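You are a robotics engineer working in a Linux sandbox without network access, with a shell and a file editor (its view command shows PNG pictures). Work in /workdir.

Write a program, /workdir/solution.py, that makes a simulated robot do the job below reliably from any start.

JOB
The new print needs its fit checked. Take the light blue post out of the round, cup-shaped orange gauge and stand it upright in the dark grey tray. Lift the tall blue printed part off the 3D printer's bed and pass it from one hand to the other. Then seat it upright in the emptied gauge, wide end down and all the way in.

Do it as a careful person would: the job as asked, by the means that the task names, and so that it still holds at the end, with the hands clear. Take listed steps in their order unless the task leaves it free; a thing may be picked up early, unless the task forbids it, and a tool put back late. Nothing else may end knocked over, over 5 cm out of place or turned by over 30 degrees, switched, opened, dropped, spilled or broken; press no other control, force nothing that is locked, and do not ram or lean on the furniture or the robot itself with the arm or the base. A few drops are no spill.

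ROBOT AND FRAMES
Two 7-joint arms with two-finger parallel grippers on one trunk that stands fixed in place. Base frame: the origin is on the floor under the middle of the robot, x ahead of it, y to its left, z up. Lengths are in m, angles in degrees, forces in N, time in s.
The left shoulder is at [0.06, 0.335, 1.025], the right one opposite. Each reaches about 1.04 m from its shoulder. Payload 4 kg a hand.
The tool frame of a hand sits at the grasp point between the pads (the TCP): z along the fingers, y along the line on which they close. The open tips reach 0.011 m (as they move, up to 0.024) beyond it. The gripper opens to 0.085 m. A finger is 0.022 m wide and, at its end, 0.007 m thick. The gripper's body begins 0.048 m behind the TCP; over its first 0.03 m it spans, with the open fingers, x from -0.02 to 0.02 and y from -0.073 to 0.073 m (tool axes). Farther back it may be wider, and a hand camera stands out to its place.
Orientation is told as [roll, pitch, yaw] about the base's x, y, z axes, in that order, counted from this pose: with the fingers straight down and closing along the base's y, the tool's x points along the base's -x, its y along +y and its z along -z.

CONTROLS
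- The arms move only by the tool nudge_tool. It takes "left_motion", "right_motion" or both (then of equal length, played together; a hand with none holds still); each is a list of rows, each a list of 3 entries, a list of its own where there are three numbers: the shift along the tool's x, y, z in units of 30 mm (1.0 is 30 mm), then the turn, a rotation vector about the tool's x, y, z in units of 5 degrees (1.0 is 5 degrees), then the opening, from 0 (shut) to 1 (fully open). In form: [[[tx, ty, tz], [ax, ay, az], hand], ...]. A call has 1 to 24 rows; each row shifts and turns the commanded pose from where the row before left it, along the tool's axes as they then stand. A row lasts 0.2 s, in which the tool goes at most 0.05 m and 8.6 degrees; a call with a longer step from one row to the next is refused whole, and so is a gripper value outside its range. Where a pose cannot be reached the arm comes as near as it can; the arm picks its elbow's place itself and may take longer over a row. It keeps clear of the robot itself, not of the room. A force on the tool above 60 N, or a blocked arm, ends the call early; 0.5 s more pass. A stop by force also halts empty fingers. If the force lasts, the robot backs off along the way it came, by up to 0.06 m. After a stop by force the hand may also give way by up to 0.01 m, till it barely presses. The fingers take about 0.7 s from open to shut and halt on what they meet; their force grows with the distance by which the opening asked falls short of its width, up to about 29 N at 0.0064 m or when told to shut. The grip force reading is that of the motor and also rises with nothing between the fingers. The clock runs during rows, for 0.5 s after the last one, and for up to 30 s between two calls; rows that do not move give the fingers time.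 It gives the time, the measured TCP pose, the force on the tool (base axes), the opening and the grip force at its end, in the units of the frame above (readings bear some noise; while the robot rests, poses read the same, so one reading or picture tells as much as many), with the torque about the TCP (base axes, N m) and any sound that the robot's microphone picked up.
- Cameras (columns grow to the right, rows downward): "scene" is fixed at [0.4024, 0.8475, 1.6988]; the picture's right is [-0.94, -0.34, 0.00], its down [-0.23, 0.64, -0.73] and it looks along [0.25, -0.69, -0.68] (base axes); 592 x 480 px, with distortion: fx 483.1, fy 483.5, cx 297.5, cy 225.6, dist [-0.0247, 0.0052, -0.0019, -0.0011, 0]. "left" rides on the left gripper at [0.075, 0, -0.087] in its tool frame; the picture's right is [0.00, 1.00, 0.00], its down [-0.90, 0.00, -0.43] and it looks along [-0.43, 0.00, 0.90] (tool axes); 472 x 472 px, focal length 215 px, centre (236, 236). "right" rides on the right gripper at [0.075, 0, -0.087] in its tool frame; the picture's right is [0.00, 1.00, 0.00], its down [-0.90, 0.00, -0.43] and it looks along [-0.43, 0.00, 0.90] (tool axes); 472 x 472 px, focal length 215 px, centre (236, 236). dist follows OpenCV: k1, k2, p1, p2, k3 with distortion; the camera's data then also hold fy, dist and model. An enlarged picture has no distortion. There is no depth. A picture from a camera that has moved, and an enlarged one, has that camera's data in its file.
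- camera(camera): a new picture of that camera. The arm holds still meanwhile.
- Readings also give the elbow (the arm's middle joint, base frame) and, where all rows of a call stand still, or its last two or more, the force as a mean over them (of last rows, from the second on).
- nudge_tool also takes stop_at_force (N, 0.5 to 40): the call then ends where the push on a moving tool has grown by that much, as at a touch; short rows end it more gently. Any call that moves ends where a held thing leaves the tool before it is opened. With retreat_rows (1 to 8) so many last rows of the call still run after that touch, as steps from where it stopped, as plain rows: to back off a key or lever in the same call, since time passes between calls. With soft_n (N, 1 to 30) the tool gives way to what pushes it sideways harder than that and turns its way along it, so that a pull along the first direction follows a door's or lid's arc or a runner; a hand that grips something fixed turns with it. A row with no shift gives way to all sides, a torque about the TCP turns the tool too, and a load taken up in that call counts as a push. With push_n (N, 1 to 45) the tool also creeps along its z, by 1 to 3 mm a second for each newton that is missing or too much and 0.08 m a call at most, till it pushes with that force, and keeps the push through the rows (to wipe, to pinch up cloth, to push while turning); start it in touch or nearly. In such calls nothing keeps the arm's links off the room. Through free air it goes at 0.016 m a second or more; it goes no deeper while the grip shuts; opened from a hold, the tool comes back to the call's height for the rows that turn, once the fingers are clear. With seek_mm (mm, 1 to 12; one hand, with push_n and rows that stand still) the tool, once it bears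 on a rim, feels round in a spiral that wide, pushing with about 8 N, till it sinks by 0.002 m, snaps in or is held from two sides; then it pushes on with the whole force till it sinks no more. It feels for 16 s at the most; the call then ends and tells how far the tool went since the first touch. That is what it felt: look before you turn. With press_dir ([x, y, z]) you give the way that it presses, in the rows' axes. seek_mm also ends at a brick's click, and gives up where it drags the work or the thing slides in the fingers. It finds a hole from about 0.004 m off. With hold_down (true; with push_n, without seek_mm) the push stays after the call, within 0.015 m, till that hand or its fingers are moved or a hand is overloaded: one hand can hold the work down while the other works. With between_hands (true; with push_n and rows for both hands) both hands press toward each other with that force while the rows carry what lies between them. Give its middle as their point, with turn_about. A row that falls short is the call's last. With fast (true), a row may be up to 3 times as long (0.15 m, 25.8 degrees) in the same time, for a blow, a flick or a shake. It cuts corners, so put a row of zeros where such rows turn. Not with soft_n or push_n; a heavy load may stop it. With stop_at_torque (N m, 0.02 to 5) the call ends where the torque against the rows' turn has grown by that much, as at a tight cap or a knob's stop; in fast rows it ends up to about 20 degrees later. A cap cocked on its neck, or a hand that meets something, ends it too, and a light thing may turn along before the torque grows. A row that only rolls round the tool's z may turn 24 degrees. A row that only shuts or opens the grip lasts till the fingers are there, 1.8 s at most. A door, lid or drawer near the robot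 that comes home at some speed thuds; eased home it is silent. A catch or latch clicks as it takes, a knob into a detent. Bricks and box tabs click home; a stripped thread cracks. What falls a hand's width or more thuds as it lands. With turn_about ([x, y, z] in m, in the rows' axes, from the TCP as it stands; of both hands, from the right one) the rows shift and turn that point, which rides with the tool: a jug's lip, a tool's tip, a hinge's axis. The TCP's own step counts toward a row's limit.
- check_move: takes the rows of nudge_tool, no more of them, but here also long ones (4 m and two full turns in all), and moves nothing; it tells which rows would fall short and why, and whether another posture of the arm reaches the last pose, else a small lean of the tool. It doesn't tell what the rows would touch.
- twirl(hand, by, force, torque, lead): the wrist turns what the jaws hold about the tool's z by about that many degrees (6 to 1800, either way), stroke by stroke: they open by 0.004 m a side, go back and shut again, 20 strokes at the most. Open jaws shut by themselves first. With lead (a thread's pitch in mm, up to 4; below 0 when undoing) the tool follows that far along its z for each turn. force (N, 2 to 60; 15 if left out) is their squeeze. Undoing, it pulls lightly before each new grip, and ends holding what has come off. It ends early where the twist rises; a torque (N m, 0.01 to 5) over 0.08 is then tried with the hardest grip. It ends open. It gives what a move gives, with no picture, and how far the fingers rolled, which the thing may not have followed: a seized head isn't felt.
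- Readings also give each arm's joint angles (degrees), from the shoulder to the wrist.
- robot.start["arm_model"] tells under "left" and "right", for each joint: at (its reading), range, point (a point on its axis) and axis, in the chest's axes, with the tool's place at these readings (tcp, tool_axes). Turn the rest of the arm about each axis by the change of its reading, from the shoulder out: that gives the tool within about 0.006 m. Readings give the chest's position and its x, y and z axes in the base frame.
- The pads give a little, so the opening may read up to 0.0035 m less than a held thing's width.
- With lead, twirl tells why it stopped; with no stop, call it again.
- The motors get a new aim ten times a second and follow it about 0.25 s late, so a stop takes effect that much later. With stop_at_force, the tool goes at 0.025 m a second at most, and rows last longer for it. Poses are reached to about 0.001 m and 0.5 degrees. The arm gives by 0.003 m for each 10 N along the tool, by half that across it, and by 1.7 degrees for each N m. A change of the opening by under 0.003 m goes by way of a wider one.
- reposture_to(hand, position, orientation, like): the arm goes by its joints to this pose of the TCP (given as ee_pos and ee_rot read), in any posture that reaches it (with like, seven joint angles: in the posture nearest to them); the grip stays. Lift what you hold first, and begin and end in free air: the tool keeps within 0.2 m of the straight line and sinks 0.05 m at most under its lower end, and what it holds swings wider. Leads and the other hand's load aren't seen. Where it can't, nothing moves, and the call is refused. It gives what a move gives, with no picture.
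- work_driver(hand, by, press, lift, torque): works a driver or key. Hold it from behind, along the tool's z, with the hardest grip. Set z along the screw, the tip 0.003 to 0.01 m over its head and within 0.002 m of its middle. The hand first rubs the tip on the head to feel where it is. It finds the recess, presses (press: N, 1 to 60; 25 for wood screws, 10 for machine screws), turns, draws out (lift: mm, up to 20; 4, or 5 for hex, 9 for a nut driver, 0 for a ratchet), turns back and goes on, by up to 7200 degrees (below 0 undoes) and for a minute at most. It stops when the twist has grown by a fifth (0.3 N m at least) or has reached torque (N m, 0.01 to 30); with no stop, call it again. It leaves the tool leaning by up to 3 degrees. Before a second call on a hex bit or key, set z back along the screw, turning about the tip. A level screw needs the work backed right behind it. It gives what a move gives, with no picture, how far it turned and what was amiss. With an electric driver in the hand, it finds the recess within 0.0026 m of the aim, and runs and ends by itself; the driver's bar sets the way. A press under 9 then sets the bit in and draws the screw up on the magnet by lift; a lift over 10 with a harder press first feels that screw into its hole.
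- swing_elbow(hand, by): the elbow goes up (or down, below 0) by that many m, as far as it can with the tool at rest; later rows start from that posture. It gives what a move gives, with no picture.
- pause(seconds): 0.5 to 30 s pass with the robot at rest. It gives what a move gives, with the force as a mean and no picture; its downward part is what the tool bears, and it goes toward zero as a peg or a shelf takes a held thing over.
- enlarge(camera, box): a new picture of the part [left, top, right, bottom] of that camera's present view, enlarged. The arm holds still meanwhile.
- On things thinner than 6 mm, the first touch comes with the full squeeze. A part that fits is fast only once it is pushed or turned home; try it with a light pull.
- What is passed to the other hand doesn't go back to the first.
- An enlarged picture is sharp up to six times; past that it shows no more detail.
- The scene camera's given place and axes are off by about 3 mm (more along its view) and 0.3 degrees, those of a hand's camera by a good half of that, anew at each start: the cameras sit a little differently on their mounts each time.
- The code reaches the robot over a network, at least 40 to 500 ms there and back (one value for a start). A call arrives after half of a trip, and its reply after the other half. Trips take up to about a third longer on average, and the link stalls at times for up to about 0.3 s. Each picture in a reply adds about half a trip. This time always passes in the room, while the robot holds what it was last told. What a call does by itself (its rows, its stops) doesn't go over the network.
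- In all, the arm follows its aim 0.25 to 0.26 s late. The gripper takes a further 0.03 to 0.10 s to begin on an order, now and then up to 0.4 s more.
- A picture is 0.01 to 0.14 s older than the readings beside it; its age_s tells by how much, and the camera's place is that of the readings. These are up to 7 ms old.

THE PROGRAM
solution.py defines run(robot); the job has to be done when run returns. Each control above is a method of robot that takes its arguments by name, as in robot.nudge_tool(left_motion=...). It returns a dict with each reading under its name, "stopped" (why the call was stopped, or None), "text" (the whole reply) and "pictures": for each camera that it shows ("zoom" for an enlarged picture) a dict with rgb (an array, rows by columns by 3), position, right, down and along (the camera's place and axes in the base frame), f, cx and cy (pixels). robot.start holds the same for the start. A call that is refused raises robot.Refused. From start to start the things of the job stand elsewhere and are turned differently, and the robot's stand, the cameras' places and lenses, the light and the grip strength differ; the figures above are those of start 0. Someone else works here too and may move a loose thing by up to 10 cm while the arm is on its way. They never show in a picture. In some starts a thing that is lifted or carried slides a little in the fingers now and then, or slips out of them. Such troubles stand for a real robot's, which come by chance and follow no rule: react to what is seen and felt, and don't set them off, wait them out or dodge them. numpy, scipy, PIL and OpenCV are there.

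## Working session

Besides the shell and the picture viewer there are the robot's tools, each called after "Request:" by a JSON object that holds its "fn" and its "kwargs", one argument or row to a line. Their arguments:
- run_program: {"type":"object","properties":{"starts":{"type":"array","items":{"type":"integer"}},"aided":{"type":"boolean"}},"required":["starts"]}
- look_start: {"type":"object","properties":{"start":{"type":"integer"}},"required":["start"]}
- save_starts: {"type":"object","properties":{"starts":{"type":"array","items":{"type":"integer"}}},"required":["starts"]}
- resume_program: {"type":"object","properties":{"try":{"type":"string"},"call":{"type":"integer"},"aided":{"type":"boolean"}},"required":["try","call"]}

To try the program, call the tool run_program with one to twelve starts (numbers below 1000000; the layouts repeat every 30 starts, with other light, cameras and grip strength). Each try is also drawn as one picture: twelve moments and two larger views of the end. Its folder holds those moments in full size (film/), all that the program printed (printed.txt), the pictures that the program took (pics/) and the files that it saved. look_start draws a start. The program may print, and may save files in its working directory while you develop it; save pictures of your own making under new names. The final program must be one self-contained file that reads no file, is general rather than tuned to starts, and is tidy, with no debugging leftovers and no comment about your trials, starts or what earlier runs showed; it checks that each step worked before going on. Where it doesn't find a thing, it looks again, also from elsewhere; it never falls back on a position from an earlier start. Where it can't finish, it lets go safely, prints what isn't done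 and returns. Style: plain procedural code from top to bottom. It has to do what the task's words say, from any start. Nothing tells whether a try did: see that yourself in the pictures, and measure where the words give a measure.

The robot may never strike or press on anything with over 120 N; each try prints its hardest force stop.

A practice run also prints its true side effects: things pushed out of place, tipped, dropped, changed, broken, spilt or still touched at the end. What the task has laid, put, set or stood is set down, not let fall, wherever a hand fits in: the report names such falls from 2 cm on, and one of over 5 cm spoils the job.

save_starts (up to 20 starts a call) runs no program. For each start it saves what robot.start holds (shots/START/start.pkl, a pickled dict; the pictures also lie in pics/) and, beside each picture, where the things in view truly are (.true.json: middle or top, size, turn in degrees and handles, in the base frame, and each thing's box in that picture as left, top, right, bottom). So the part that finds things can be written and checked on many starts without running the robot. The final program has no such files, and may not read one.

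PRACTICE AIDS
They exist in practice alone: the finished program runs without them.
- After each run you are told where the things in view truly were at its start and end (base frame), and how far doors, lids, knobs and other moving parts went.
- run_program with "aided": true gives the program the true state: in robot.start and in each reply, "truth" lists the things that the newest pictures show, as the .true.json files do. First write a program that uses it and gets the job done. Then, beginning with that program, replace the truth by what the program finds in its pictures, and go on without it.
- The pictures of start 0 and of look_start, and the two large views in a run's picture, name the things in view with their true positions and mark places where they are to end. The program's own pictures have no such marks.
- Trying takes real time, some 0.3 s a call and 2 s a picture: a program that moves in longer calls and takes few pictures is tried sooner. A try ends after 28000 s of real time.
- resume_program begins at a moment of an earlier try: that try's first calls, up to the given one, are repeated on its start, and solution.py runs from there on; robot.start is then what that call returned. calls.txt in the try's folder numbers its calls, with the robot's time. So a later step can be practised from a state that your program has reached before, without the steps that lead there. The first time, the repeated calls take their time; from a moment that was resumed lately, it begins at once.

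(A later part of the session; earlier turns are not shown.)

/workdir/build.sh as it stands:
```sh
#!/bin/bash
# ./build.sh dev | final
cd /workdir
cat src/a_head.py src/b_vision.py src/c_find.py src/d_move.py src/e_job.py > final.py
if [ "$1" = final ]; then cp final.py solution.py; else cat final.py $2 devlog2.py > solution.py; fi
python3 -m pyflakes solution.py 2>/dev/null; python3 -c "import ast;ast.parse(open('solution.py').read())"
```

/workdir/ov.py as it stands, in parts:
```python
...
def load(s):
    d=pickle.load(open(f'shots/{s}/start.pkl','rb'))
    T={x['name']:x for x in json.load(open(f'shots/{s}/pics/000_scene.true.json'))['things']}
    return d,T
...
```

Request:
{"fn": "run_program", "kwargs": {
  "starts": [33,36,41,50],
  "aided": true
}}

```text
start 33: the program ran to its end; ended at 591 s after 412 calls; force stops 0; side effects: none; picture: runs/038_start33/film.png
truly, at the start (base frame, m): light blue printed post middle [0.569, 0.216, 0.975], turned 45.0 degrees; finished parts tray middle [0.645, 0.478, 0.914], turned -27.0 degrees; blue printed part middle [0.917, 0.021, 1.058], turned 45.0 degrees; orange flange gauge middle [0.569, 0.216, 0.915], turned 45.0 degrees; near touch panel middle [0.294, 0.579, 0.919], turned 49.0 degrees; laptop middle [0.598, -0.26, 0.91], turned 45.0 degrees
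truly, at the end (base frame, m): light blue printed post middle [0.641, 0.479, 0.973], turned 82.0 degrees; finished parts tray middle [0.645, 0.478, 0.914], turned -27.0 degrees; blue printed part middle [0.782, 0.247, 0.924], turned -38.0 degrees; orange flange gauge middle [0.569, 0.216, 0.915], turned 45.0 degrees; laptop middle [0.598, -0.26, 0.91], turned 45.0 degrees; rubber stamp middle [0.3, -0.378, 0.939], turned 45.0 degrees; near touch panel middle [0.294, 0.579, 0.919], turned 49.0 degrees
truly, parts that move: print bed slides from 0 (shut) to 170 (open) mm: 0 at the start, 0 to 0 on the way, 0 at the end; left airtight box clip turns from 0 (shut) to 95 (open) degrees: 0 at the start, 0 to 0 on the way, 0 at the end; gantry cable chain slides from 0 (shut) to 85 (open) mm: 0 at the start, 0 to 0 on the way, 0 at the end; print head slides from 0 (shut) to 110 (open) mm: 0 at the start, 0 to 0 on the way, 0 at the end; printer gantry slides from 0 (shut) to 168 (open) mm: 0 at the start, 0 to 0.1 on the way, 0.1 at the end; bed cable chain slides from 0 (shut) to 85 (open) mm: 0 at the start, 0 to 0 on the way, 0 at the end; head cable chain slides from 0 (shut) to 55 (open) mm: 0 at the start, 0 to 0 on the way, 0 at the end
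[214] 94 l d0.81 rel21 lean97 [0.105,-30,-35]H[0.088,0,15]U ok  
[298] 224 l d0.79 rel15 lean97 [0.105,0,-35]H[0.088,0,15]U ok  
[347] 309 l d0.72 rel-56 lean97 [0.088,0,-25]U ok  
[412] 357 r d0.93 rel20 lean96  FAIL ['the right hand cannot reach the fallen part'] 4

start 36: the program ran to its end; ended at 589 s after 396 calls; force stops 0; side effects: none; picture: runs/038_start36/film.png
truly, at the start (base frame, m): light blue printed post middle [0.72, 0.269, 0.975], turned 45.0 degrees; finished parts tray middle [0.803, 0.445, 0.914], turned -92.0 degrees; blue printed part middle [0.917, 0.021, 1.058], turned 45.0 degrees; orange flange gauge middle [0.721, 0.269, 0.915], turned 45.0 degrees; laptop middle [0.598, -0.26, 0.91], turned 45.0 degrees; rubber stamp middle [0.3, -0.378, 0.939], turned 45.0 degrees
truly, at the end (base frame, m): light blue printed post middle [0.808, 0.449, 0.973], turned 69.0 degrees; finished parts tray middle [0.803, 0.445, 0.914], turned -92.0 degrees; blue printed part middle [0.744, 0.162, 0.924], turned 159.0 degrees; orange flange gauge middle [0.71, 0.273, 0.915], turned 42.0 degrees; laptop middle [0.598, -0.26, 0.91], turned 45.0 degrees; rubber stamp middle [0.3, -0.378, 0.939], turned 45.0 degrees; near touch panel middle [0.294, 0.579, 0.919], turned 49.0 degrees
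truly, parts that move: print bed slides from 0 (shut) to 170 (open) mm: 0 at the start, 0 to 0.5 on the way, 0.5 at the end; gantry cable chain slides from 0 (shut) to 85 (open) mm: 0 at the start, 0 to 0 on the way, 0 at the end; bed cable chain slides from 0 (shut) to 85 (open) mm: 0 at the start, 0 to 0.2 on the way, 0.2 at the end; print head slides from 0 (shut) to 110 (open) mm: 0 at the start, 0 to 0 on the way, 0 at the end; left airtight box clip turns from 0 (shut) to 95 (open) degrees: 0 at the start, 0 to 0 on the way, 0 at the end; printer gantry slides from 0 (shut) to 168 (open) mm: 0 at the start, 0 to 0.1 on the way, 0.1 at the end; head cable chain slides from 0 (shut) to 55 (open) mm: 0 at the start, 0 to 0 on the way, 0 at the end
[152] 92 l d0.82 rel26 lean97 [0.088,0,15]U ok  
[202] 163 l d0.69 rel-50 lean97 [0.088,10,-5] ok ['the part slipped out of the left hand'] 1
[204] drop the part slipped out of the left hand
[223] 212 l d0.77 rel16 lean0  ok  
[396] 233 r d0.73 rel45 lean98 [0.105,10,-45]H[0.105,0,-45][0.105,0,-45][0.105,0,-35][0.105,0,-45]H FAIL ['the part slipped out of the right hand', 'the right hand cannot reach the fallen part'] 4

start 41: the program ran to its end; ended at 573 s after 341 calls; force stops 0; side effects: none; picture: runs/038_start41/film.png
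truly, at the start (base frame, m): light blue printed post middle [0.621, 0.267, 0.975], turned 45.0 degrees; finished parts tray middle [0.729, 0.408, 0.914], turned -179.0 degrees; blue printed part middle [0.917, 0.021, 1.058], turned 45.0 degrees; orange flange gauge middle [0.621, 0.267, 0.915], turned 45.0 degrees; near touch panel middle [0.294, 0.579, 0.919], turned 49.0 degrees; laptop middle [0.598, -0.26, 0.91], turned 45.0 degrees; rubber stamp middle [0.3, -0.378, 0.939], turned 45.0 degrees
truly, at the end (base frame, m): light blue printed post middle [0.728, 0.403, 0.973], turned 67.0 degrees; finished parts tray middle [0.729, 0.408, 0.914], turned -179.0 degrees; blue printed part middle [0.749, 0.197, 0.924], turned 55.0 degrees; orange flange gauge middle [0.619, 0.268, 0.915], turned 45.0 degrees; laptop middle [0.598, -0.26, 0.91], turned 45.0 degrees; rubber stamp middle [0.3, -0.378, 0.939], turned 45.0 degrees; near touch panel middle [0.294, 0.579, 0.919], turned 49.0 degrees
truly, parts that move: print bed slides from 0 (shut) to 170 (open) mm: 0 at the start, 0 to 0 on the way, 0 at the end; bed cable chain slides from 0 (shut) to 85 (open) mm: 0 at the start, 0 to 0 on the way, 0 at the end; gantry cable chain slides from 0 (shut) to 85 (open) mm: 0 at the start, 0 to 0 on the way, 0 at the end; left airtight box clip turns from 0 (shut) to 95 (open) degrees: 0 at the start, 0 to 0 on the way, 0 at the end; print head slides from 0 (shut) to 110 (open) mm: 0 at the start, 0 to 0 on the way, 0 at the end; printer gantry slides from 0 (shut) to 168 (open) mm: 0 at the start, 0 to 0.1 on the way, 0.1 at the end; head cable chain slides from 0 (shut) to 55 (open) mm: 0 at the start, 0 to 0 on the way, 0 at the end
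[127] 88 l d0.71 rel-23 lean97 [0.088,0,-25]U ok  
[210] 138 l d0.57 rel-147 lean96 [0.088,0,15][0.088,0,15]U ok ['the part slipped out of the left hand'] 1
[259] 220 l d0.74 rel-13 lean98 [0.088,0,-25]U ok  
[341] 269 r d0.84 rel-48 lean97 [0.105,10,-45] FAIL ['the part slipped out of the right hand', 'the right hand cannot reach the fallen part'] 4

start 50: the program ran to its end; ended at 452 s after 349 calls; force stops 0; side effects: none; picture: runs/038_start50/film.png
truly, at the start (base frame, m): light blue printed post middle [0.596, 0.172, 0.975], turned 45.0 degrees; finished parts tray middle [0.745, 0.289, 0.914], turned 65.0 degrees; blue printed part middle [0.952, -0.015, 1.058], turned 45.0 degrees; orange flange gauge middle [0.596, 0.172, 0.915], turned 45.0 degrees; near touch panel middle [0.329, 0.544, 0.919], turned 49.0 degrees
truly, at the end (base frame, m): light blue printed post middle [0.743, 0.291, 0.973], turned 69.0 degrees; finished parts tray middle [0.745, 0.289, 0.914], turned 65.0 degrees; blue printed part middle [0.784, 0.175, 0.924], turned 153.0 degrees; orange flange gauge middle [0.596, 0.17, 0.915], turned 45.0 degrees; laptop middle [0.633, -0.296, 0.91], turned 45.0 degrees; near touch panel middle [0.329, 0.544, 0.919], turned 49.0 degrees; rubber stamp middle [0.336, -0.414, 0.939], turned 45.0 degrees
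truly, parts that move: print bed slides from 0 (shut) to 170 (open) mm: 0 at the start, 0 to 0 on the way, 0 at the end; left airtight box clip turns from 0 (shut) to 95 (open) degrees: 0 at the start, 0 to 0 on the way, 0 at the end; gantry cable chain slides from 0 (shut) to 85 (open) mm: 0 at the start, 0 to 0 on the way, 0 at the end; bed cable chain slides from 0 (shut) to 85 (open) mm: 0 at the start, 0 to 0 on the way, 0 at the end; print head slides from 0 (shut) to 110 (open) mm: 0 at the start, 0 to 0 on the way, 0 at the end; printer gantry slides from 0 (shut) to 168 (open) mm: 0 at the start, 0 to 0.1 on the way, 0.1 at the end; head cable chain slides from 0 (shut) to 55 (open) mm: 0 at the start, 0 to 0 on the way, 0 at the end
[141] 90 l d0.83 rel73 lean95 [0.088,-30,-5]U ok  
[211] 152 l d0.82 rel39 lean96 [0.088,-20,-25]U ok  
[270] The left arm keeps its posture: it found no way there; nothing moved
[282] 222 l d0.82 rel42 lean97 [0.088,-20,-25]U ok  
[348] 293 r d0.89 rel25 lean95  FAIL ['the right hand cannot reach the fallen part'] 4
```

```bash
cd /workdir && ./build.sh final && cp solution.py final_v3.py && awk 'length>120' solution.py; diff final_v2.py solution.py; md5sum solution.py
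```

```text
31c31,32
< BED_HALF = 0.089
---
> # Half the bed's width, and how far to the side of its middle the bench is safe to put things on.
> BED_HALF, BENCH_BESIDE_BED = 0.089, 0.175
39a41,42
> # A posture with the wrist turned over, which allows those grasps from above that the first one does not.
> OVERHEAD_POSTURE = [0, 5, 0, 75, 0, 95, 0]
597a601,610
> def change_posture(robot, hand, pose, posture):
>     orientation = Rotation.from_matrix(pose[1] @ np.diag([-1.0, 1.0, -1.0])).as_euler("xyz", degrees=True)
>     try:
>         readings.update(robot.reposture_to(hand=hand, position=pose[0].tolist(), orientation=orientation.tolist(),
>                                            like=posture))
>     except robot.Refused as refusal:
>         print(f"The {hand} arm keeps its posture: {refusal}")
>     aimed[hand] = measured(hand)
> 
> 
611,617c624
<         orientation = Rotation.from_matrix(rest[1] @ np.diag([-1.0, 1.0, -1.0])).as_euler("xyz", degrees=True)
<         try:
<             readings.update(robot.reposture_to(hand=hand, position=position, orientation=orientation.tolist(),
<                                                like=REST_POSTURE))
<         except robot.Refused as refusal:
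<             print(f"The {hand} arm keeps its posture: {refusal}")
<         aimed[hand] = measured(hand)
---
>         change_posture(robot, hand, rest, REST_POSTURE)
859a867,873
> def is_free(spot, room):
>     """Whether a spot in front of the printer has this much bare bench around it."""
>     gauge, (bed, front), (tray, tray_heading) = places["gauge"], places["bed"], places["tray"]
>     return room < min(apart(spot, gauge) - 0.04, beyond_tray(spot - tray, tray_heading),
>                       (spot - bed) @ toward(front) - 0.115, (spot - bed) @ toward(front - 90) + BENCH_BESIDE_BED)
> 
> 
862c876
<     gauge, (bed, front), (tray, tray_heading) = places["gauge"], places["bed"], places["tray"]
---
>     gauge, (bed, front) = places["gauge"], places["bed"]
865,866c879
<     return [spot for spot in spots if apart(spot, gauge) > 0.095 and beyond_tray(spot - tray, tray_heading) > 0.055
<             and (spot - bed) @ toward(front) > 0.17]
---
>     return [spot for spot in spots if is_free(spot, 0.055)]
881a895,899
> def lowest(foot, axis):
>     """The height of a piece's lowest point."""
>     return min((foot + height * axis)[2] - radius * np.hypot(*axis[:2]) for radius, height in PIECE[0] + PIECE[1])
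> 
> 
886d903
<     lowest = min(foot[2] - FOOT_RADIUS * np.hypot(*axis[:2]), (foot + 0.134 * axis)[2] - SHAFT_RADIUS)
888c905
<     floor = BED if lowest > BED - 0.02 else BENCH + TRAY_FLOOR * in_tray
---
>     floor = BED if lowest(foot, axis) > BED - 0.02 else BENCH + TRAY_FLOOR * in_tray
896c913,914
<     """Options for gripping a lying piece. Those that dip toward its foot are the best for standing it up."""
---
>     """Options for gripping a lying piece. Those that dip toward its foot are the best for standing it up;
>     those that get it only with the very tips are the last resort."""
898c916
<     for grasp in product((0.072, 0.088, 0.105, 0.124), range(-60, 61, 15), range(-25, 46, 10), (0, 180)):
---
>     for grasp in product((0.072, 0.088, 0.105, 0.124), range(-60, 61, 10), range(-45, 46, 10), (0, 180)):
901,902c919,920
<         if back < 0.015 and (dip > 20 or (flip == 0 and height > 0.08)):
<             cost = abs(roll) + abs(dip - 20) + 500 * abs(height - 0.09) + flip / 6
---
>         if back < 0.020 and (dip > 20 or (flip == 0 and height > (0.08 if dip > -30 else 0.1))):
>             cost = abs(roll) + abs(dip - 20) + 500 * abs(height - 0.09) + flip / 6 + 100 * (back > 0.015)
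907,908c925,926
< def erect(robot, hand):
<     """Turn a piece that was gripped lying upright, on the way to a free spot. Returns whether there was room.
---
> def upright_poses(hand):
>     """Options (cost, pose) that have a piece, gripped lying, upright over a free spot.
910c928
<     start, spheres, options = aimed[hand], obstacles(hand), []
---
>     start = aimed[hand]
912c930
<     for spot, height, aside in product(spots, (BENCH + 0.14, BENCH + 0.19), range(-75, 76, 15)):
---
>     for spot, aside in product(spots, range(-75, 76, 15)):
915,919c933,956
<         end = position, turn(toward(heading + 90), max(87 - lean(axes[:, 2]), 0)) @ axes
<         way = [raised(between(start, end, 0.4), height), raised(end, height), end]
<         options.append((turn_between(start, end) + 500 * (height + apart(spot, start[0])), way))
<     for _, way in sorted(options, key=lambda option: option[0]):
<         landing = way[-1][0] - (held_place(hand, way[-1])[0][2] - BENCH) * UP, way[-1][1]
---
>         upward = max(87 - lean(axes[:, 2]), 0)
>         if upward < 26:
>             pose = position, turn(toward(heading + 90), upward) @ axes
>             yield turn_between(start, pose) + 500 * apart(spot, start[0]), pose
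> 
> 
> def handier_poses(hand):
>     """Options (cost, pose) that have it lying over a free spot: near the shoulder, its top not pointing away."""
>     position, axes = aimed[hand]
>     for spot, turned in product(free_spots()[::3], range(-120, 121, 15)):
>         pose = at_height(spot, position[2]), turn(UP, turned) @ axes
>         foot, axis = held_place(hand, pose)
>         if all(is_free(foot + height * axis, 0.03) for height in (0, PIECE_HEIGHT)):
>             away = spot - SHOULDER[hand]
>             yield 500 * np.linalg.norm(away) - abs(wrapped(bearing(axis) - bearing(away))), pose
> 
> 
> def swing_to_best(robot, hand, options):
>     """Swing the held piece to the cheapest of these poses that it can be set down from. Returns whether one can."""
>     start, spheres = aimed[hand], obstacles(hand)
>     ways = [(cost + 500 * height, [raised(between(start, end, 0.4), height), raised(end, height), end])
>             for (cost, end), height in product(options, (BENCH + 0.14, BENCH + 0.19))]
>     for _, way in sorted(ways, key=lambda option: option[0]):
>         landing = way[-1][0] - (lowest(*held_place(hand, way[-1])) - BENCH) * UP, way[-1][1]
923a961,963
>             elbow = readings[hand + "_elbow"][2]
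>             if elbow < TRAVEL_HEIGHT + 0.03:
>                 readings.update(robot.swing_elbow(hand=hand, by=TRAVEL_HEIGHT + 0.07 - elbow))
937a978,981
>             go_to_rest(robot, hand)
>             change_posture(robot, hand, (np.array(REST[hand][0]), aim(REST[hand][1], 80)), OVERHEAD_POSTURE)
>             chosen = go_to_best(robot, hand, options, [name], 0)
>         if chosen is None:
949c993
<     if erect(robot, hand):
---
>     if swing_to_best(robot, hand, upright_poses(hand)) or swing_to_best(robot, hand, handier_poses(hand)):
4e04b11bb35673e195f86df06906275a  solution.py
```

Request:
{"fn": "run_program", "kwargs": {
  "starts": [1032,1033,1034,1035,1036,1037,1038,1039,1040,1041,1042,1043],
  "aided": false
}}

```text
start 1032: the program ran to its end; ended at 149 s after 167 calls; force stops 0; side effects: none; picture: runs/039_start1032/film.png
truly, at the start (base frame, m): light blue printed post middle [0.625, 0.272, 0.975], turned 45.0 degrees; finished parts tray middle [0.839, 0.424, 0.914], turned 45.0 degrees; blue printed part middle [0.952, 0.056, 1.058], turned 45.0 degrees; orange flange gauge middle [0.625, 0.271, 0.915], turned 45.0 degrees; rubber stamp middle [0.336, -0.343, 0.939], turned 45.0 degrees; laptop middle [0.633, -0.225, 0.91], turned 45.0 degrees
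truly, at the end (base frame, m): light blue printed post middle [0.837, 0.426, 0.973], turned 68.0 degrees; finished parts tray middle [0.839, 0.424, 0.914], turned 45.0 degrees; blue printed part middle [0.62, 0.277, 0.975], turned 13.0 degrees; orange flange gauge middle [0.62, 0.277, 0.915], turned 45.0 degrees; laptop middle [0.633, -0.225, 0.91], turned 45.0 degrees; rubber stamp middle [0.336, -0.343, 0.939], turned 45.0 degrees; job card middle [0.445, -0.431, 0.901], turned 135.0 degrees
truly, parts that move: print bed slides from 0 (shut) to 170 (open) mm: 0 at the start, 0 to 0 on the way, 0 at the end; left airtight box clip turns from 0 (shut) to 95 (open) degrees: 0 at the start, 0 to 0 on the way, 0 at the end; gantry cable chain slides from 0 (shut) to 85 (open) mm: 0 at the start, 0 to 0 on the way, 0 at the end; bed cable chain slides from 0 (shut) to 85 (open) mm: 0 at the start, 0 to 0 on the way, 0 at the end; print head slides from 0 (shut) to 110 (open) mm: 0 at the start, 0 to 0 on the way, 0 at the end; printer gantry slides from 0 (shut) to 168 (open) mm: 0 at the start, 0 to 0.1 on the way, 0.1 at the end; head cable chain slides from 0 (shut) to 55 (open) mm: 0 at the start, 0 to 0 on the way, 0 at the end; near touch panel stop button slides from 0 (shut) to 5 (open) mm: -0 at the start, -0 to -0 on the way, -0 at the end
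The post stands in the tray and the part is seated in the gauge.

start 1033: the program ran to its end; ended at 163 s after 175 calls; force stops 0; side effects: none; picture: runs/039_start1033/film.png
truly, at the start (base frame, m): light blue printed post middle [0.634, 0.281, 0.975], turned 45.0 degrees; finished parts tray middle [0.886, 0.537, 0.914], turned -51.0 degrees; blue printed part middle [0.952, 0.056, 1.058], turned 45.0 degrees; orange flange gauge middle [0.634, 0.281, 0.915], turned 45.0 degrees; rubber stamp middle [0.336, -0.343, 0.939], turned 45.0 degrees; near touch panel middle [0.329, 0.615, 0.919], turned 49.0 degrees; laptop middle [0.633, -0.225, 0.91], turned 45.0 degrees
truly, at the end (base frame, m): light blue printed post middle [0.886, 0.542, 0.973], turned 75.0 degrees; finished parts tray middle [0.886, 0.536, 0.914], turned -51.0 degrees; blue printed part middle [0.631, 0.286, 0.975], turned 12.0 degrees; orange flange gauge middle [0.631, 0.286, 0.915], turned 46.0 degrees; laptop middle [0.633, -0.225, 0.91], turned 45.0 degrees; rubber stamp middle [0.336, -0.343, 0.939], turned 45.0 degrees; job card middle [0.445, -0.431, 0.901], turned 135.0 degrees; near touch panel middle [0.329, 0.615, 0.919], turned 49.0 degrees
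truly, parts that move: print bed slides from 0 (shut) to 170 (open) mm: 0 at the start, 0 to 0 on the way, 0 at the end; bed cable chain slides from 0 (shut) to 85 (open) mm: 0 at the start, 0 to 0 on the way, 0 at the end; gantry cable chain slides from 0 (shut) to 85 (open) mm: 0 at the start, 0 to 0 on the way, 0 at the end; left airtight box clip turns from 0 (shut) to 95 (open) degrees: 0 at the start, 0 to 0 on the way, 0 at the end; print head slides from 0 (shut) to 110 (open) mm: 0 at the start, 0 to 0 on the way, 0 at the end; printer gantry slides from 0 (shut) to 168 (open) mm: 0 at the start, 0 to 0.1 on the way, 0.1 at the end; head cable chain slides from 0 (shut) to 55 (open) mm: 0 at the start, 0 to 0 on the way, 0 at the end; near touch panel stop button slides from 0 (shut) to 5 (open) mm: -0 at the start, -0 to -0 on the way, -0 at the end
The post stands in the tray and the part is seated in the gauge.

start 1034: the program ran to its end; ended at 205 s after 204 calls; force stops 0; side effects: none; picture: runs/039_start1034/film.png
truly, at the start (base frame, m): light blue printed post middle [0.613, 0.259, 0.975], turned 45.0 degrees; finished parts tray middle [0.885, 0.551, 0.914], turned 34.0 degrees; blue printed part middle [0.917, 0.021, 1.058], turned 45.0 degrees; orange flange gauge middle [0.613, 0.259, 0.915], turned 45.0 degrees; laptop middle [0.598, -0.26, 0.91], turned 45.0 degrees
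truly, at the end (base frame, m): light blue printed post middle [0.883, 0.555, 0.973], turned 77.0 degrees; finished parts tray middle [0.885, 0.551, 0.914], turned 34.0 degrees; blue printed part middle [0.609, 0.259, 0.975], turned -15.0 degrees; orange flange gauge middle [0.61, 0.259, 0.915], turned 43.0 degrees; laptop middle [0.598, -0.26, 0.91], turned 45.0 degrees; rubber stamp middle [0.3, -0.378, 0.939], turned 45.0 degrees; near touch panel middle [0.294, 0.579, 0.919], turned 49.0 degrees
truly, parts that move: print bed slides from 0 (shut) to 170 (open) mm: 0 at the start, 0 to 0 on the way, 0 at the end; bed cable chain slides from 0 (shut) to 85 (open) mm: 0 at the start, 0 to 0 on the way, 0 at the end; gantry cable chain slides from 0 (shut) to 85 (open) mm: 0 at the start, 0 to 0 on the way, 0 at the end; left airtight box clip turns from 0 (shut) to 95 (open) degrees: 0 at the start, 0 to 0 on the way, 0 at the end; right airtight box clip turns from 0 (shut) to 95 (open) degrees: 0 at the start, 0 to 0 on the way, 0 at the end; print head slides from 0 (shut) to 110 (open) mm: 0 at the start, 0 to 0 on the way, 0 at the end; printer gantry slides from 0 (shut) to 168 (open) mm: 0 at the start, 0 to 0.1 on the way, 0.1 at the end; head cable chain slides from 0 (shut) to 55 (open) mm: 0 at the start, 0 to 0 on the way, 0 at the end
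Trying to pass the part from hand to hand: the part has slid to the tips of the left fingers
While clearing the hands: the part slipped out of the left hand
The post stands in the tray and the part is seated in the gauge.

start 1035: the program ran to its end; ended at 144 s after 167 calls; force stops 0; side effects: none; picture: runs/039_start1035/film.png
truly, at the start (base frame, m): light blue printed post middle [0.522, 0.24, 0.975], turned 45.0 degrees; finished parts tray middle [0.554, 0.447, 0.914], turned -137.0 degrees; blue printed part middle [0.882, 0.056, 1.058], turned 45.0 degrees; orange flange gauge middle [0.523, 0.24, 0.915], turned 45.0 degrees; laptop middle [0.562, -0.225, 0.91], turned 45.0 degrees; near touch panel middle [0.259, 0.615, 0.919], turned 49.0 degrees; rubber stamp middle [0.265, -0.343, 0.939], turned 45.0 degrees
truly, at the end (base frame, m): light blue printed post middle [0.552, 0.454, 0.973], turned 81.0 degrees; finished parts tray middle [0.554, 0.447, 0.914], turned -137.0 degrees; blue printed part middle [0.52, 0.244, 0.975], turned 16.0 degrees; orange flange gauge middle [0.521, 0.244, 0.915], turned 43.0 degrees; laptop middle [0.562, -0.225, 0.91], turned 45.0 degrees; rubber stamp middle [0.265, -0.343, 0.939], turned 45.0 degrees; laptop lid middle [0.715, -0.378, 1.026], turned to 128.1 degrees (shut 0.0, open 135.0); job card middle [0.375, -0.431, 0.901], turned 135.0 degrees
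truly, parts that move: laptop lid turns from 0 (shut) to 135 (open) degrees: 128.1 at the start, 128.1 to 128.1 on the way, 128.1 at the end; print bed slides from 0 (shut) to 170 (open) mm: 0 at the start, 0 to 0 on the way, 0 at the end; left airtight box clip turns from 0 (shut) to 95 (open) degrees: 0 at the start, 0 to 0 on the way, 0 at the end; gantry cable chain slides from 0 (shut) to 85 (open) mm: 0 at the start, 0 to 0 on the way, 0 at the end; print head slides from 0 (shut) to 110 (open) mm: 0 at the start, 0 to 0 on the way, 0 at the end; printer gantry slides from 0 (shut) to 168 (open) mm: 0 at the start, 0 to 0.1 on the way, 0.1 at the end; bed cable chain slides from 0 (shut) to 85 (open) mm: 0 at the start, 0 to 0 on the way, 0 at the end; head cable chain slides from 0 (shut) to 55 (open) mm: 0 at the start, 0 to 0 on the way, 0 at the end
The post stands in the tray and the part is seated in the gauge.

start 1036: the program ran to its end; ended at 218 s after 171 calls; force stops 0; side effects: none; picture: runs/039_start1036/film.png
truly, at the start (base frame, m): light blue printed post middle [0.534, 0.252, 0.975], turned 45.0 degrees; finished parts tray middle [0.797, 0.49, 0.914], turned 122.0 degrees; blue printed part middle [0.882, 0.056, 1.058], turned 45.0 degrees; orange flange gauge middle [0.535, 0.252, 0.915], turned 45.0 degrees; laptop middle [0.562, -0.225, 0.91], turned 45.0 degrees; rubber stamp middle [0.265, -0.343, 0.939], turned 45.0 degrees
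truly, at the end (base frame, m): light blue printed post middle [0.798, 0.49, 0.973], turned 73.0 degrees; finished parts tray middle [0.797, 0.49, 0.914], turned 122.0 degrees; blue printed part middle [0.527, 0.255, 0.975], turned 16.0 degrees; orange flange gauge middle [0.527, 0.255, 0.915], turned 44.0 degrees; laptop middle [0.562, -0.225, 0.91], turned 45.0 degrees; rubber stamp middle [0.265, -0.343, 0.939], turned 45.0 degrees; laptop lid middle [0.715, -0.378, 1.026], turned to 128.1 degrees (shut 0.0, open 135.0); job card middle [0.375, -0.431, 0.901], turned 135.0 degrees
truly, parts that move: laptop lid turns from 0 (shut) to 135 (open) degrees: 128.1 at the start, 128.1 to 128.1 on the way, 128.1 at the end; print bed slides from 0 (shut) to 170 (open) mm: 0 at the start, 0 to 0 on the way, 0 at the end; left airtight box clip turns from 0 (shut) to 95 (open) degrees: 0 at the start, 0 to 0 on the way, 0 at the end; gantry cable chain slides from 0 (shut) to 85 (open) mm: 0 at the start, 0 to 0.1 on the way, 0.1 at the end; bed cable chain slides from 0 (shut) to 85 (open) mm: 0 at the start, 0 to 0 on the way, 0 at the end; print head slides from 0 (shut) to 110 (open) mm: 0 at the start, 0 to 0 on the way, 0 at the end; printer gantry slides from 0 (shut) to 168 (open) mm: 0 at the start, 0 to 0.1 on the way, 0.1 at the end; head cable chain slides from 0 (shut) to 55 (open) mm: 0 at the start, 0 to 0 on the way, 0 at the end
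The post stands in the tray and the part is seated in the gauge.

start 1037: the program ran to its end; ended at 211 s after 204 calls; force stops 0; side effects: none; picture: runs/039_start1037/film.png
truly, at the start (base frame, m): light blue printed post middle [0.594, 0.24, 0.975], turned 45.0 degrees; finished parts tray middle [0.681, 0.544, 0.914], turned 175.0 degrees; blue printed part middle [0.917, 0.021, 1.058], turned 45.0 degrees; orange flange gauge middle [0.594, 0.24, 0.915], turned 45.0 degrees; near touch panel middle [0.294, 0.579, 0.919], turned 49.0 degrees; laptop middle [0.598, -0.26, 0.91], turned 45.0 degrees
truly, at the end (base frame, m): light blue printed post middle [0.676, 0.544, 0.973], turned 80.0 degrees; finished parts tray middle [0.681, 0.544, 0.914], turned 175.0 degrees; blue printed part middle [0.59, 0.242, 0.975], turned 18.0 degrees; orange flange gauge middle [0.59, 0.242, 0.915], turned 44.0 degrees; laptop middle [0.598, -0.26, 0.91], turned 45.0 degrees; rubber stamp middle [0.3, -0.378, 0.939], turned 45.0 degrees; near touch panel middle [0.294, 0.579, 0.919], turned 49.0 degrees
truly, parts that move: print bed slides from 0 (shut) to 170 (open) mm: 0 at the start, 0 to 0 on the way, 0 at the end; left airtight box clip turns from 0 (shut) to 95 (open) degrees: 0 at the start, 0 to 0 on the way, 0 at the end; right airtight box clip turns from 0 (shut) to 95 (open) degrees: 0 at the start, 0 to 0 on the way, 0 at the end; gantry cable chain slides from 0 (shut) to 85 (open) mm: 0 at the start, 0 to 0.1 on the way, 0.1 at the end; print head slides from 0 (shut) to 110 (open) mm: 0 at the start, 0 to 0 on the way, 0 at the end; printer gantry slides from 0 (shut) to 168 (open) mm: 0 at the start, 0 to 0.2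 on the way, 0.2 at the end; head cable chain slides from 0 (shut) to 55 (open) mm: 0 at the start, 0 to 0 on the way, 0 at the end
Trying to pass the part from hand to hand: the part slipped out of the left hand
The post stands in the tray and the part is seated in the gauge.

start 1038: the program ran to its end; ended at 248 s after 243 calls; force stops 0; side effects: none; picture: runs/039_start1038/film.png
truly, at the start (base frame, m): light blue printed post middle [0.564, 0.211, 0.975], turned 45.0 degrees; finished parts tray middle [0.707, 0.442, 0.914], turned 148.0 degrees; blue printed part middle [0.917, 0.021, 1.058], turned 45.0 degrees; orange flange gauge middle [0.564, 0.211, 0.915], turned 45.0 degrees; laptop middle [0.598, -0.26, 0.91], turned 45.0 degrees; rubber stamp middle [0.3, -0.378, 0.939], turned 45.0 degrees
truly, at the end (base frame, m): light blue printed post middle [0.711, 0.445, 0.973], turned 78.0 degrees; finished parts tray middle [0.707, 0.443, 0.914], turned 148.0 degrees; blue printed part middle [0.558, 0.219, 0.975], turned -16.0 degrees; orange flange gauge middle [0.559, 0.219, 0.915], turned 46.0 degrees; laptop middle [0.598, -0.26, 0.91], turned 45.0 degrees; rubber stamp middle [0.3, -0.378, 0.939], turned 45.0 degrees; near touch panel middle [0.294, 0.579, 0.919], turned 49.0 degrees
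truly, parts that move: print bed slides from 0 (shut) to 170 (open) mm: 0 at the start, 0 to 0.7 on the way, 0.7 at the end; left airtight box clip turns from 0 (shut) to 95 (open) degrees: 0 at the start, 0 to 0 on the way, 0 at the end; near touch panel stop button slides from 0 (shut) to 5 (open) mm: -0 at the start, -0 to -0 on the way, -0 at the end; gantry cable chain slides from 0 (shut) to 85 (open) mm: 0 at the start, 0 to 0.1 on the way, 0.1 at the end; print head slides from 0 (shut) to 110 (open) mm: 0 at the start, 0 to 0 on the way, 0 at the end; printer gantry slides from 0 (shut) to 168 (open) mm: 0 at the start, 0 to 0.1 on the way, 0.1 at the end; bed cable chain slides from 0 (shut) to 85 (open) mm: 0 at the start, 0 to 0.4 on the way, 0.4 at the end; head cable chain slides from 0 (shut) to 55 (open) mm: 0 at the start, 0 to 0 on the way, 0 at the end
Trying to pass the part from hand to hand: the part has slid to the tips of the left fingers
While clearing the hands: the part slipped out of the left hand
Trying to pass the part from hand to hand: the part slipped out of the left hand
Trying to pass the part from hand to hand: the part has slid to the tips of the left fingers
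The post stands in the tray and the part is seated in the gauge.

start 1039: the program ran to its end; ended at 147 s after 167 calls; force stops 0; side effects: none; picture: runs/039_start1039/film.png
truly, at the start (base frame, m): light blue printed post middle [0.655, 0.23, 0.975], turned 45.0 degrees; finished parts tray middle [0.691, 0.535, 0.914], turned 67.0 degrees; blue printed part middle [0.988, 0.021, 1.058], turned 45.0 degrees; orange flange gauge middle [0.655, 0.23, 0.915], turned 45.0 degrees; near touch panel middle [0.365, 0.579, 0.919], turned 49.0 degrees; rubber stamp middle [0.371, -0.378, 0.939], turned 45.0 degrees
truly, at the end (base frame, m): light blue printed post middle [0.696, 0.541, 0.973], turned 82.0 degrees; finished parts tray middle [0.691, 0.535, 0.914], turned 67.0 degrees; blue printed part middle [0.652, 0.237, 0.975], turned 10.0 degrees; orange flange gauge middle [0.652, 0.237, 0.915], turned 45.0 degrees; laptop middle [0.668, -0.26, 0.91], turned 45.0 degrees; rubber stamp middle [0.371, -0.378, 0.939], turned 45.0 degrees; near touch panel middle [0.365, 0.579, 0.919], turned 49.0 degrees
truly, parts that move: print bed slides from 0 (shut) to 170 (open) mm: 0 at the start, 0 to 0 on the way, 0 at the end; left airtight box clip turns from 0 (shut) to 95 (open) degrees: 0 at the start, 0 to 0 on the way, 0 at the end; near touch panel stop button slides from 0 (shut) to 5 (open) mm: -0 at the start, -0 to -0 on the way, -0 at the end; right airtight box clip turns from 0 (shut) to 95 (open) degrees: 0 at the start, 0 to 0 on the way, 0 at the end; gantry cable chain slides from 0 (shut) to 85 (open) mm: 0 at the start, 0 to 0 on the way, 0 at the end; print head slides from 0 (shut) to 110 (open) mm: 0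 at the start, 0 to 0 on the way, 0 at the end; printer gantry slides from 0 (shut) to 168 (open) mm: 0 at the start, 0 to 0.1 on the way, 0.1 at the end; bed cable chain slides from 0 (shut) to 85 (open) mm: 0 at the start, 0 to 0 on the way, 0 at the end
The post stands in the tray and the part is seated in the gauge.

start 1040: the program ran to its end; ended at 174 s after 167 calls; force stops 0; side effects: none; picture: runs/039_start1040/film.png
truly, at the start (base frame, m): light blue printed post middle [0.596, 0.172, 0.975], turned 45.0 degrees; finished parts tray middle [0.745, 0.289, 0.914], turned 65.0 degrees; blue printed part middle [0.952, -0.015, 1.058], turned 45.0 degrees; orange flange gauge middle [0.596, 0.172, 0.915], turned 45.0 degrees; rubber stamp middle [0.336, -0.414, 0.939], turned 45.0 degrees
truly, at the end (base frame, m): light blue printed post middle [0.743, 0.291, 0.973], turned 68.0 degrees; finished parts tray middle [0.745, 0.289, 0.914], turned 65.0 degrees; blue printed part middle [0.591, 0.176, 0.975], turned 8.0 degrees; orange flange gauge middle [0.591, 0.176, 0.915], turned 44.0 degrees; laptop middle [0.633, -0.296, 0.91], turned 45.0 degrees; near touch panel middle [0.329, 0.544, 0.919], turned 49.0 degrees
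truly, parts that move: print bed slides from 0 (shut) to 170 (open) mm: 0 at the start, 0 to 0 on the way, 0 at the end; left airtight box clip turns from 0 (shut) to 95 (open) degrees: 0 at the start, 0 to 0 on the way, 0 at the end; gantry cable chain slides from 0 (shut) to 85 (open) mm: 0 at the start, 0 to 0 on the way, 0 at the end; print head slides from 0 (shut) to 110 (open) mm: 0 at the start, 0 to 0 on the way, 0 at the end; printer gantry slides from 0 (shut) to 168 (open) mm: 0 at the start, 0 to 0 on the way, 0 at the end; head cable chain slides from 0 (shut) to 55 (open) mm: 0 at the start, 0 to 0 on the way, 0 at the end
The post stands in the tray and the part is seated in the gauge.

start 1041: the program ran to its end; ended at 148 s after 167 calls; force stops 0; side effects: none; picture: runs/039_start1041/film.png
truly, at the start (base frame, m): light blue printed post middle [0.686, 0.262, 0.975], turned 45.0 degrees; finished parts tray middle [0.781, 0.497, 0.914], turned -68.0 degrees; blue printed part middle [0.988, 0.021, 1.058], turned 45.0 degrees; orange flange gauge middle [0.687, 0.262, 0.915], turned 45.0 degrees; rubber stamp middle [0.371, -0.378, 0.939], turned 45.0 degrees; laptop middle [0.668, -0.26, 0.91], turned 45.0 degrees
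truly, at the end (base frame, m): light blue printed post middle [0.791, 0.502, 0.973], turned 74.0 degrees; finished parts tray middle [0.781, 0.497, 0.914], turned -68.0 degrees; blue printed part middle [0.683, 0.268, 0.975], turned 9.0 degrees; orange flange gauge middle [0.683, 0.268, 0.915], turned 44.0 degrees; laptop middle [0.668, -0.26, 0.91], turned 45.0 degrees; rubber stamp middle [0.371, -0.378, 0.939], turned 45.0 degrees; near touch panel middle [0.365, 0.579, 0.919], turned 49.0 degrees
truly, parts that move: print bed slides from 0 (shut) to 170 (open) mm: 0 at the start, 0 to 0 on the way, 0 at the end; bed cable chain slides from 0 (shut) to 85 (open) mm: 0 at the start, 0 to 0 on the way, 0 at the end; gantry cable chain slides from 0 (shut) to 85 (open) mm: 0 at the start, 0 to 0 on the way, 0 at the end; left airtight box clip turns from 0 (shut) to 95 (open) degrees: 0 at the start, 0 to 0 on the way, 0 at the end; near touch panel stop button slides from 0 (shut) to 5 (open) mm: -0 at the start, -0 to -0 on the way, -0 at the end; print head slides from 0 (shut) to 110 (open) mm: 0 at the start, 0 to 0 on the way, 0 at the end; printer gantry slides from 0 (shut) to 168 (open) mm: 0 at the start, 0 to 0.1 on the way, 0.1 at the end; head cable chain slides from 0 (shut) to 55 (open) mm: 0 at the start, 0 to 0 on the way, 0 at the end
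The post stands in the tray and the part is seated in the gauge.

start 1042: the program ran to its end; ended at 147 s after 171 calls; force stops 0; side effects: none; picture: runs/039_start1042/film.png
truly, at the start (base frame, m): light blue printed post middle [0.615, 0.191, 0.975], turned 45.0 degrees; finished parts tray middle [0.859, 0.368, 0.914], turned -52.0 degrees; blue printed part middle [0.952, -0.015, 1.058], turned 45.0 degrees; orange flange gauge middle [0.615, 0.191, 0.915], turned 45.0 degrees; rubber stamp middle [0.336, -0.414, 0.939], turned 45.0 degrees; laptop middle [0.633, -0.296, 0.91], turned 45.0 degrees
truly, at the end (base frame, m): light blue printed post middle [0.858, 0.375, 0.973], turned 72.0 degrees; finished parts tray middle [0.859, 0.368, 0.914], turned -52.0 degrees; blue printed part middle [0.613, 0.193, 0.975], turned 9.0 degrees; orange flange gauge middle [0.613, 0.193, 0.915], turned 45.0 degrees; laptop middle [0.633, -0.296, 0.91], turned 45.0 degrees; near touch panel middle [0.329, 0.544, 0.919], turned 49.0 degrees; rubber stamp middle [0.336, -0.414, 0.939], turned 45.0 degrees
truly, parts that move: print bed slides from 0 (shut) to 170 (open) mm: 0 at the start, 0 to 0 on the way, 0 at the end; gantry cable chain slides from 0 (shut) to 85 (open) mm: 0 at the start, 0 to 0 on the way, 0 at the end; left airtight box clip turns from 0 (shut) to 95 (open) degrees: 0 at the start, 0 to 0 on the way, 0 at the end; bed cable chain slides from 0 (shut) to 85 (open) mm: 0 at the start, 0 to 0 on the way, 0 at the end; print head slides from 0 (shut) to 110 (open) mm: 0 at the start, 0 to 0 on the way, 0 at the end; printer gantry slides from 0 (shut) to 168 (open) mm: 0 at the start, 0 to 0.1 on the way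, 0.1 at the end; head cable chain slides from 0 (shut) to 55 (open) mm: 0 at the start, 0 to 0 on the way, 0 at the end; near touch panel stop button slides from 0 (shut) to 5 (open) mm: -0 at the start, -0 to -0 on the way, -0 at the end
The post stands in the tray and the part is seated in the gauge.

start 1043: the program ran to its end; ended at 139 s after 169 calls; force stops 0; side effects: none; picture: runs/039_start1043/film.png
truly, at the start (base frame, m): light blue printed post middle [0.58, 0.156, 0.975], turned 45.0 degrees; finished parts tray middle [0.739, 0.347, 0.914], turned -72.0 degrees; blue printed part middle [0.952, -0.015, 1.058], turned 45.0 degrees; orange flange gauge middle [0.581, 0.156, 0.915], turned 45.0 degrees; rubber stamp middle [0.336, -0.414, 0.939], turned 45.0 degrees; laptop middle [0.633, -0.296, 0.91], turned 45.0 degrees; near touch panel middle [0.329, 0.544, 0.919], turned 49.0 degrees
truly, at the end (base frame, m): light blue printed post middle [0.741, 0.345, 0.973], turned 75.0 degrees; finished parts tray middle [0.739, 0.347, 0.914], turned -72.0 degrees; blue printed part middle [0.571, 0.161, 0.975], turned 10.0 degrees; orange flange gauge middle [0.571, 0.161, 0.915], turned 45.0 degrees; laptop middle [0.633, -0.296, 0.91], turned 45.0 degrees; near touch panel middle [0.329, 0.544, 0.919], turned 49.0 degrees; rubber stamp middle [0.336, -0.414, 0.939], turned 45.0 degrees
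truly, parts that move: left airtight box clip turns from 0 (shut) to 95 (open) degrees: 0 at the start, 0 to 0 on the way, 0 at the end; print bed slides from 0 (shut) to 170 (open) mm: 0 at the start, 0 to 0 on the way, 0 at the end; gantry cable chain slides from 0 (shut) to 85 (open) mm: 0 at the start, 0 to 0 on the way, 0 at the end; right airtight box clip turns from 0 (shut) to 95 (open) degrees: 0 at the start, 0 to 0 on the way, 0 at the end; near touch panel stop button slides from 0 (shut) to 5 (open) mm: -0 at the start, -0 to -0 on the way, -0 at the end; print head slides from 0 (shut) to 110 (open) mm: 0 at the start, 0 to 0 on the way, 0 at the end; printer gantry slides from 0 (shut) to 168 (open) mm: 0 at the start, 0 to 0.1 on the way, 0.1 at the end; head cable chain slides from 0 (shut) to 55 (open) mm: 0 at the start, 0 to 0 on the way, 0 at the end
The post stands in the tray and the part is seated in the gauge.
```

View /workdir/runs/039_start1038/film.png

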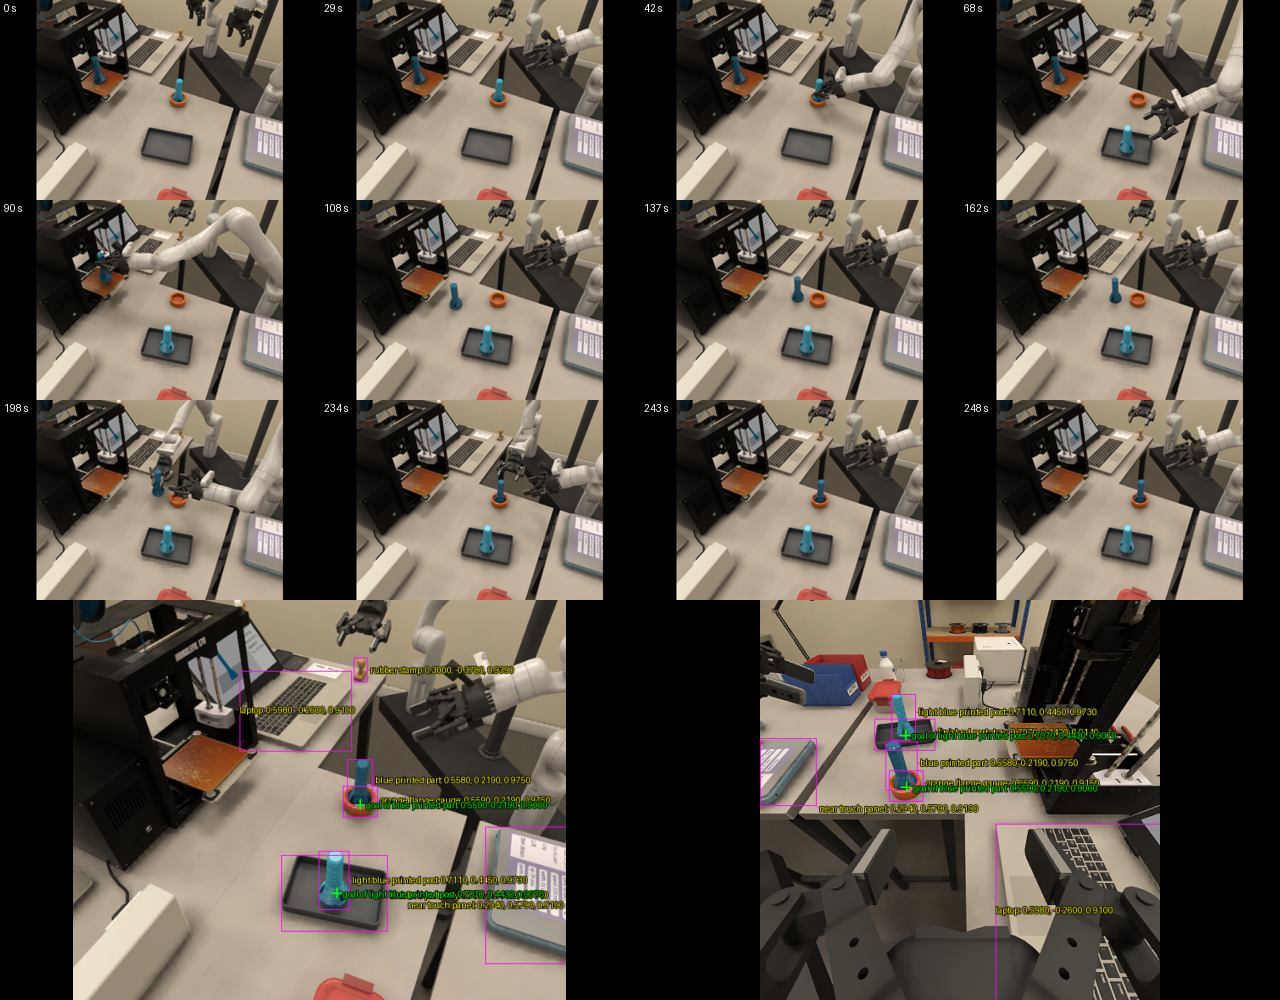

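```bash
cd /workdir && python3 - <<'E'
from PIL import Image, ImageDraw
import glob,json,os
d='runs/039_start1038/pics/'
L=[]
for f in sorted(glob.glob(d+'*_left.json')):
    j=json.load(open(f));L.append((os.path.basename(f)[:3],j['position']))
print(' | '.join(f"{n} {p[0]:.3f},{p[1]:.3f},{p[2]:.3f}" for n,p in L if int(n)>80))
E
```

```text
081 0.853,0.057,1.178 | 085 0.853,0.057,1.177 | 089 0.854,0.058,1.208 | 091 0.824,0.093,1.208 | 094 0.795,0.129,1.207 | 096 0.766,0.162,1.207 | 099 0.739,0.199,1.208 | 108 0.437,0.286,1.278 | 112 0.438,0.286,1.278 | 117 0.611,0.260,1.115 | 119 0.656,0.233,1.103 | 121 0.709,0.202,1.092 | 125 0.708,0.202,1.093 | 129 0.708,0.203,1.137 | 131 0.674,0.209,1.139 | 134 0.641,0.214,1.139 | 136 0.641,0.215,1.145 | 145 0.433,0.286,1.280 | 149 0.433,0.286,1.280 | 153 0.511,0.275,1.114 | 156 0.552,0.239,1.101 | 158 0.600,0.200,1.094 | 161 0.600,0.200,1.094 | 165 0.599,0.201,1.140 | 172 0.437,0.287,1.279 | 176 0.437,0.287,1.279 | 180 0.522,0.281,1.115 | 182 0.565,0.244,1.104 | 185 0.609,0.204,1.092 | 188 0.609,0.204,1.093 | 192 0.610,0.205,1.138 | 194 0.610,0.222,1.140 | 196 0.610,0.220,1.141 | 200 0.610,0.221,1.141 | 203 0.610,0.221,1.141 | 215 0.444,0.323,1.169 | 225 0.444,0.323,1.169 | 227 0.444,0.323,1.169 | 247 0.444,0.323,1.169 | 250 0.444,0.323,1.169 | 257 0.434,0.287,1.280 | 260 0.434,0.287,1.280 | 263 0.434,0.287,1.280 | 266 0.434,0.287,1.280
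```

```bash
cd /workdir && python3 summ.py runs/008_* runs/010_* runs/011_* runs/015_* runs/025_* runs/029_* runs/030_* 2>/dev/null | awk '/^0/{name=$1;next} /slid [0-9]|slipped|slid to/{sub(/^ +/,""); gsub(/"Trying to pass the part from hand to hand: /,""); a[name]=a[name]" | "substr($0,1,44)} END{for(k in a) print k,a[k]}' | sort | cut -c1-330
```

```text
(no output)
```

```bash
cd /workdir && for d in runs/011_* runs/015_* runs/016_* runs/025_* runs/029_* runs/030_*; do python3 summ.py $d 2>/dev/null; done > summ_all.txt; grep -c "^0" summ_all.txt; awk '/^0/{name=$1;next} /slid [0-9]|slipped|slid to/{sub(/^ +/,""); gsub(/"Trying to pass the part from hand to hand: /,""); a[name]=a[name]" | "substr($0,1,34)} END{for(k in a) print k,a[k]}' summ_all.txt | sort | cut -c1-300
```

```text
52
011_start15  | 70 part slid 31 l tilt0 | 71 "Trouble: the part has slid to  | 116 "Trouble: the part slipped out
011_start18  | 97 part slid 51 l tilt0 | 98 "Trouble: the part has slid to  | 99 "While clearing the hands: the 
011_start2  | 72 part slid 27 l tilt1
011_start24  | 29 post slid 7 l tilt0 | 33 post slid 7 l tilt0
011_start4  | 119 part slid 5 r tilt0
015_start46  | 27 post slid 21 l tilt1
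015_start47  | 27 post slid 28 l tilt0 | 78 part slid 29 l tilt0 | 79 the part has slid to the tips o
015_start49  | 50 post slid 4 l tilt0
016_start33  | 30 post slid 19 l tilt0 | 130 part slid 18 r tilt1
016_start36  | 31 post slid 7 l tilt0 | 32 post slid 14 l tilt2 | 88 the part slipped out of the lef | 112 part slid 25 l tilt0 | 141 part slid 16 r tilt0
016_start40  | 30 post slid 19 l tilt0 | 121 part slid 18 r tilt1
016_start46  | 32 post slid 19 l tilt1 | 92 the part slipped out of the lef | 162 part slid 18 r tilt1
016_start50  | 32 post slid 17 l tilt2 | 88 the part slipped out of the lef
016_start51  | 30 post slid 18 l tilt0 | 88 the part slipped out of the lef | 104 part slid 60 l tilt97 | 162 part slid 21 r tilt0
025_start117  | 32 post slid 6 l tilt0
025_start208  | 72 part slid 23 l tilt0
029_start309  | 31 post slid 20 l tilt0 | 91 the part slipped out of the lef
029_start310  | 31 post slid 20 l tilt4
029_start331  | 37 post slid 6 l tilt0
029_start333  | 31 post slid 21 l tilt1
029_start811  | 96 the part slipped out of the lef | 145 part slid 47 l tilt1 | 146 "While clearing the hands: the | 147 "While clearing the hands: the
030_start310  | 37 post slid 5 l tilt0
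030_start481  | 96 part slid 45 l tilt8 | 97 the part has slid to the tips o | 122 part slid 24 l tilt0
```

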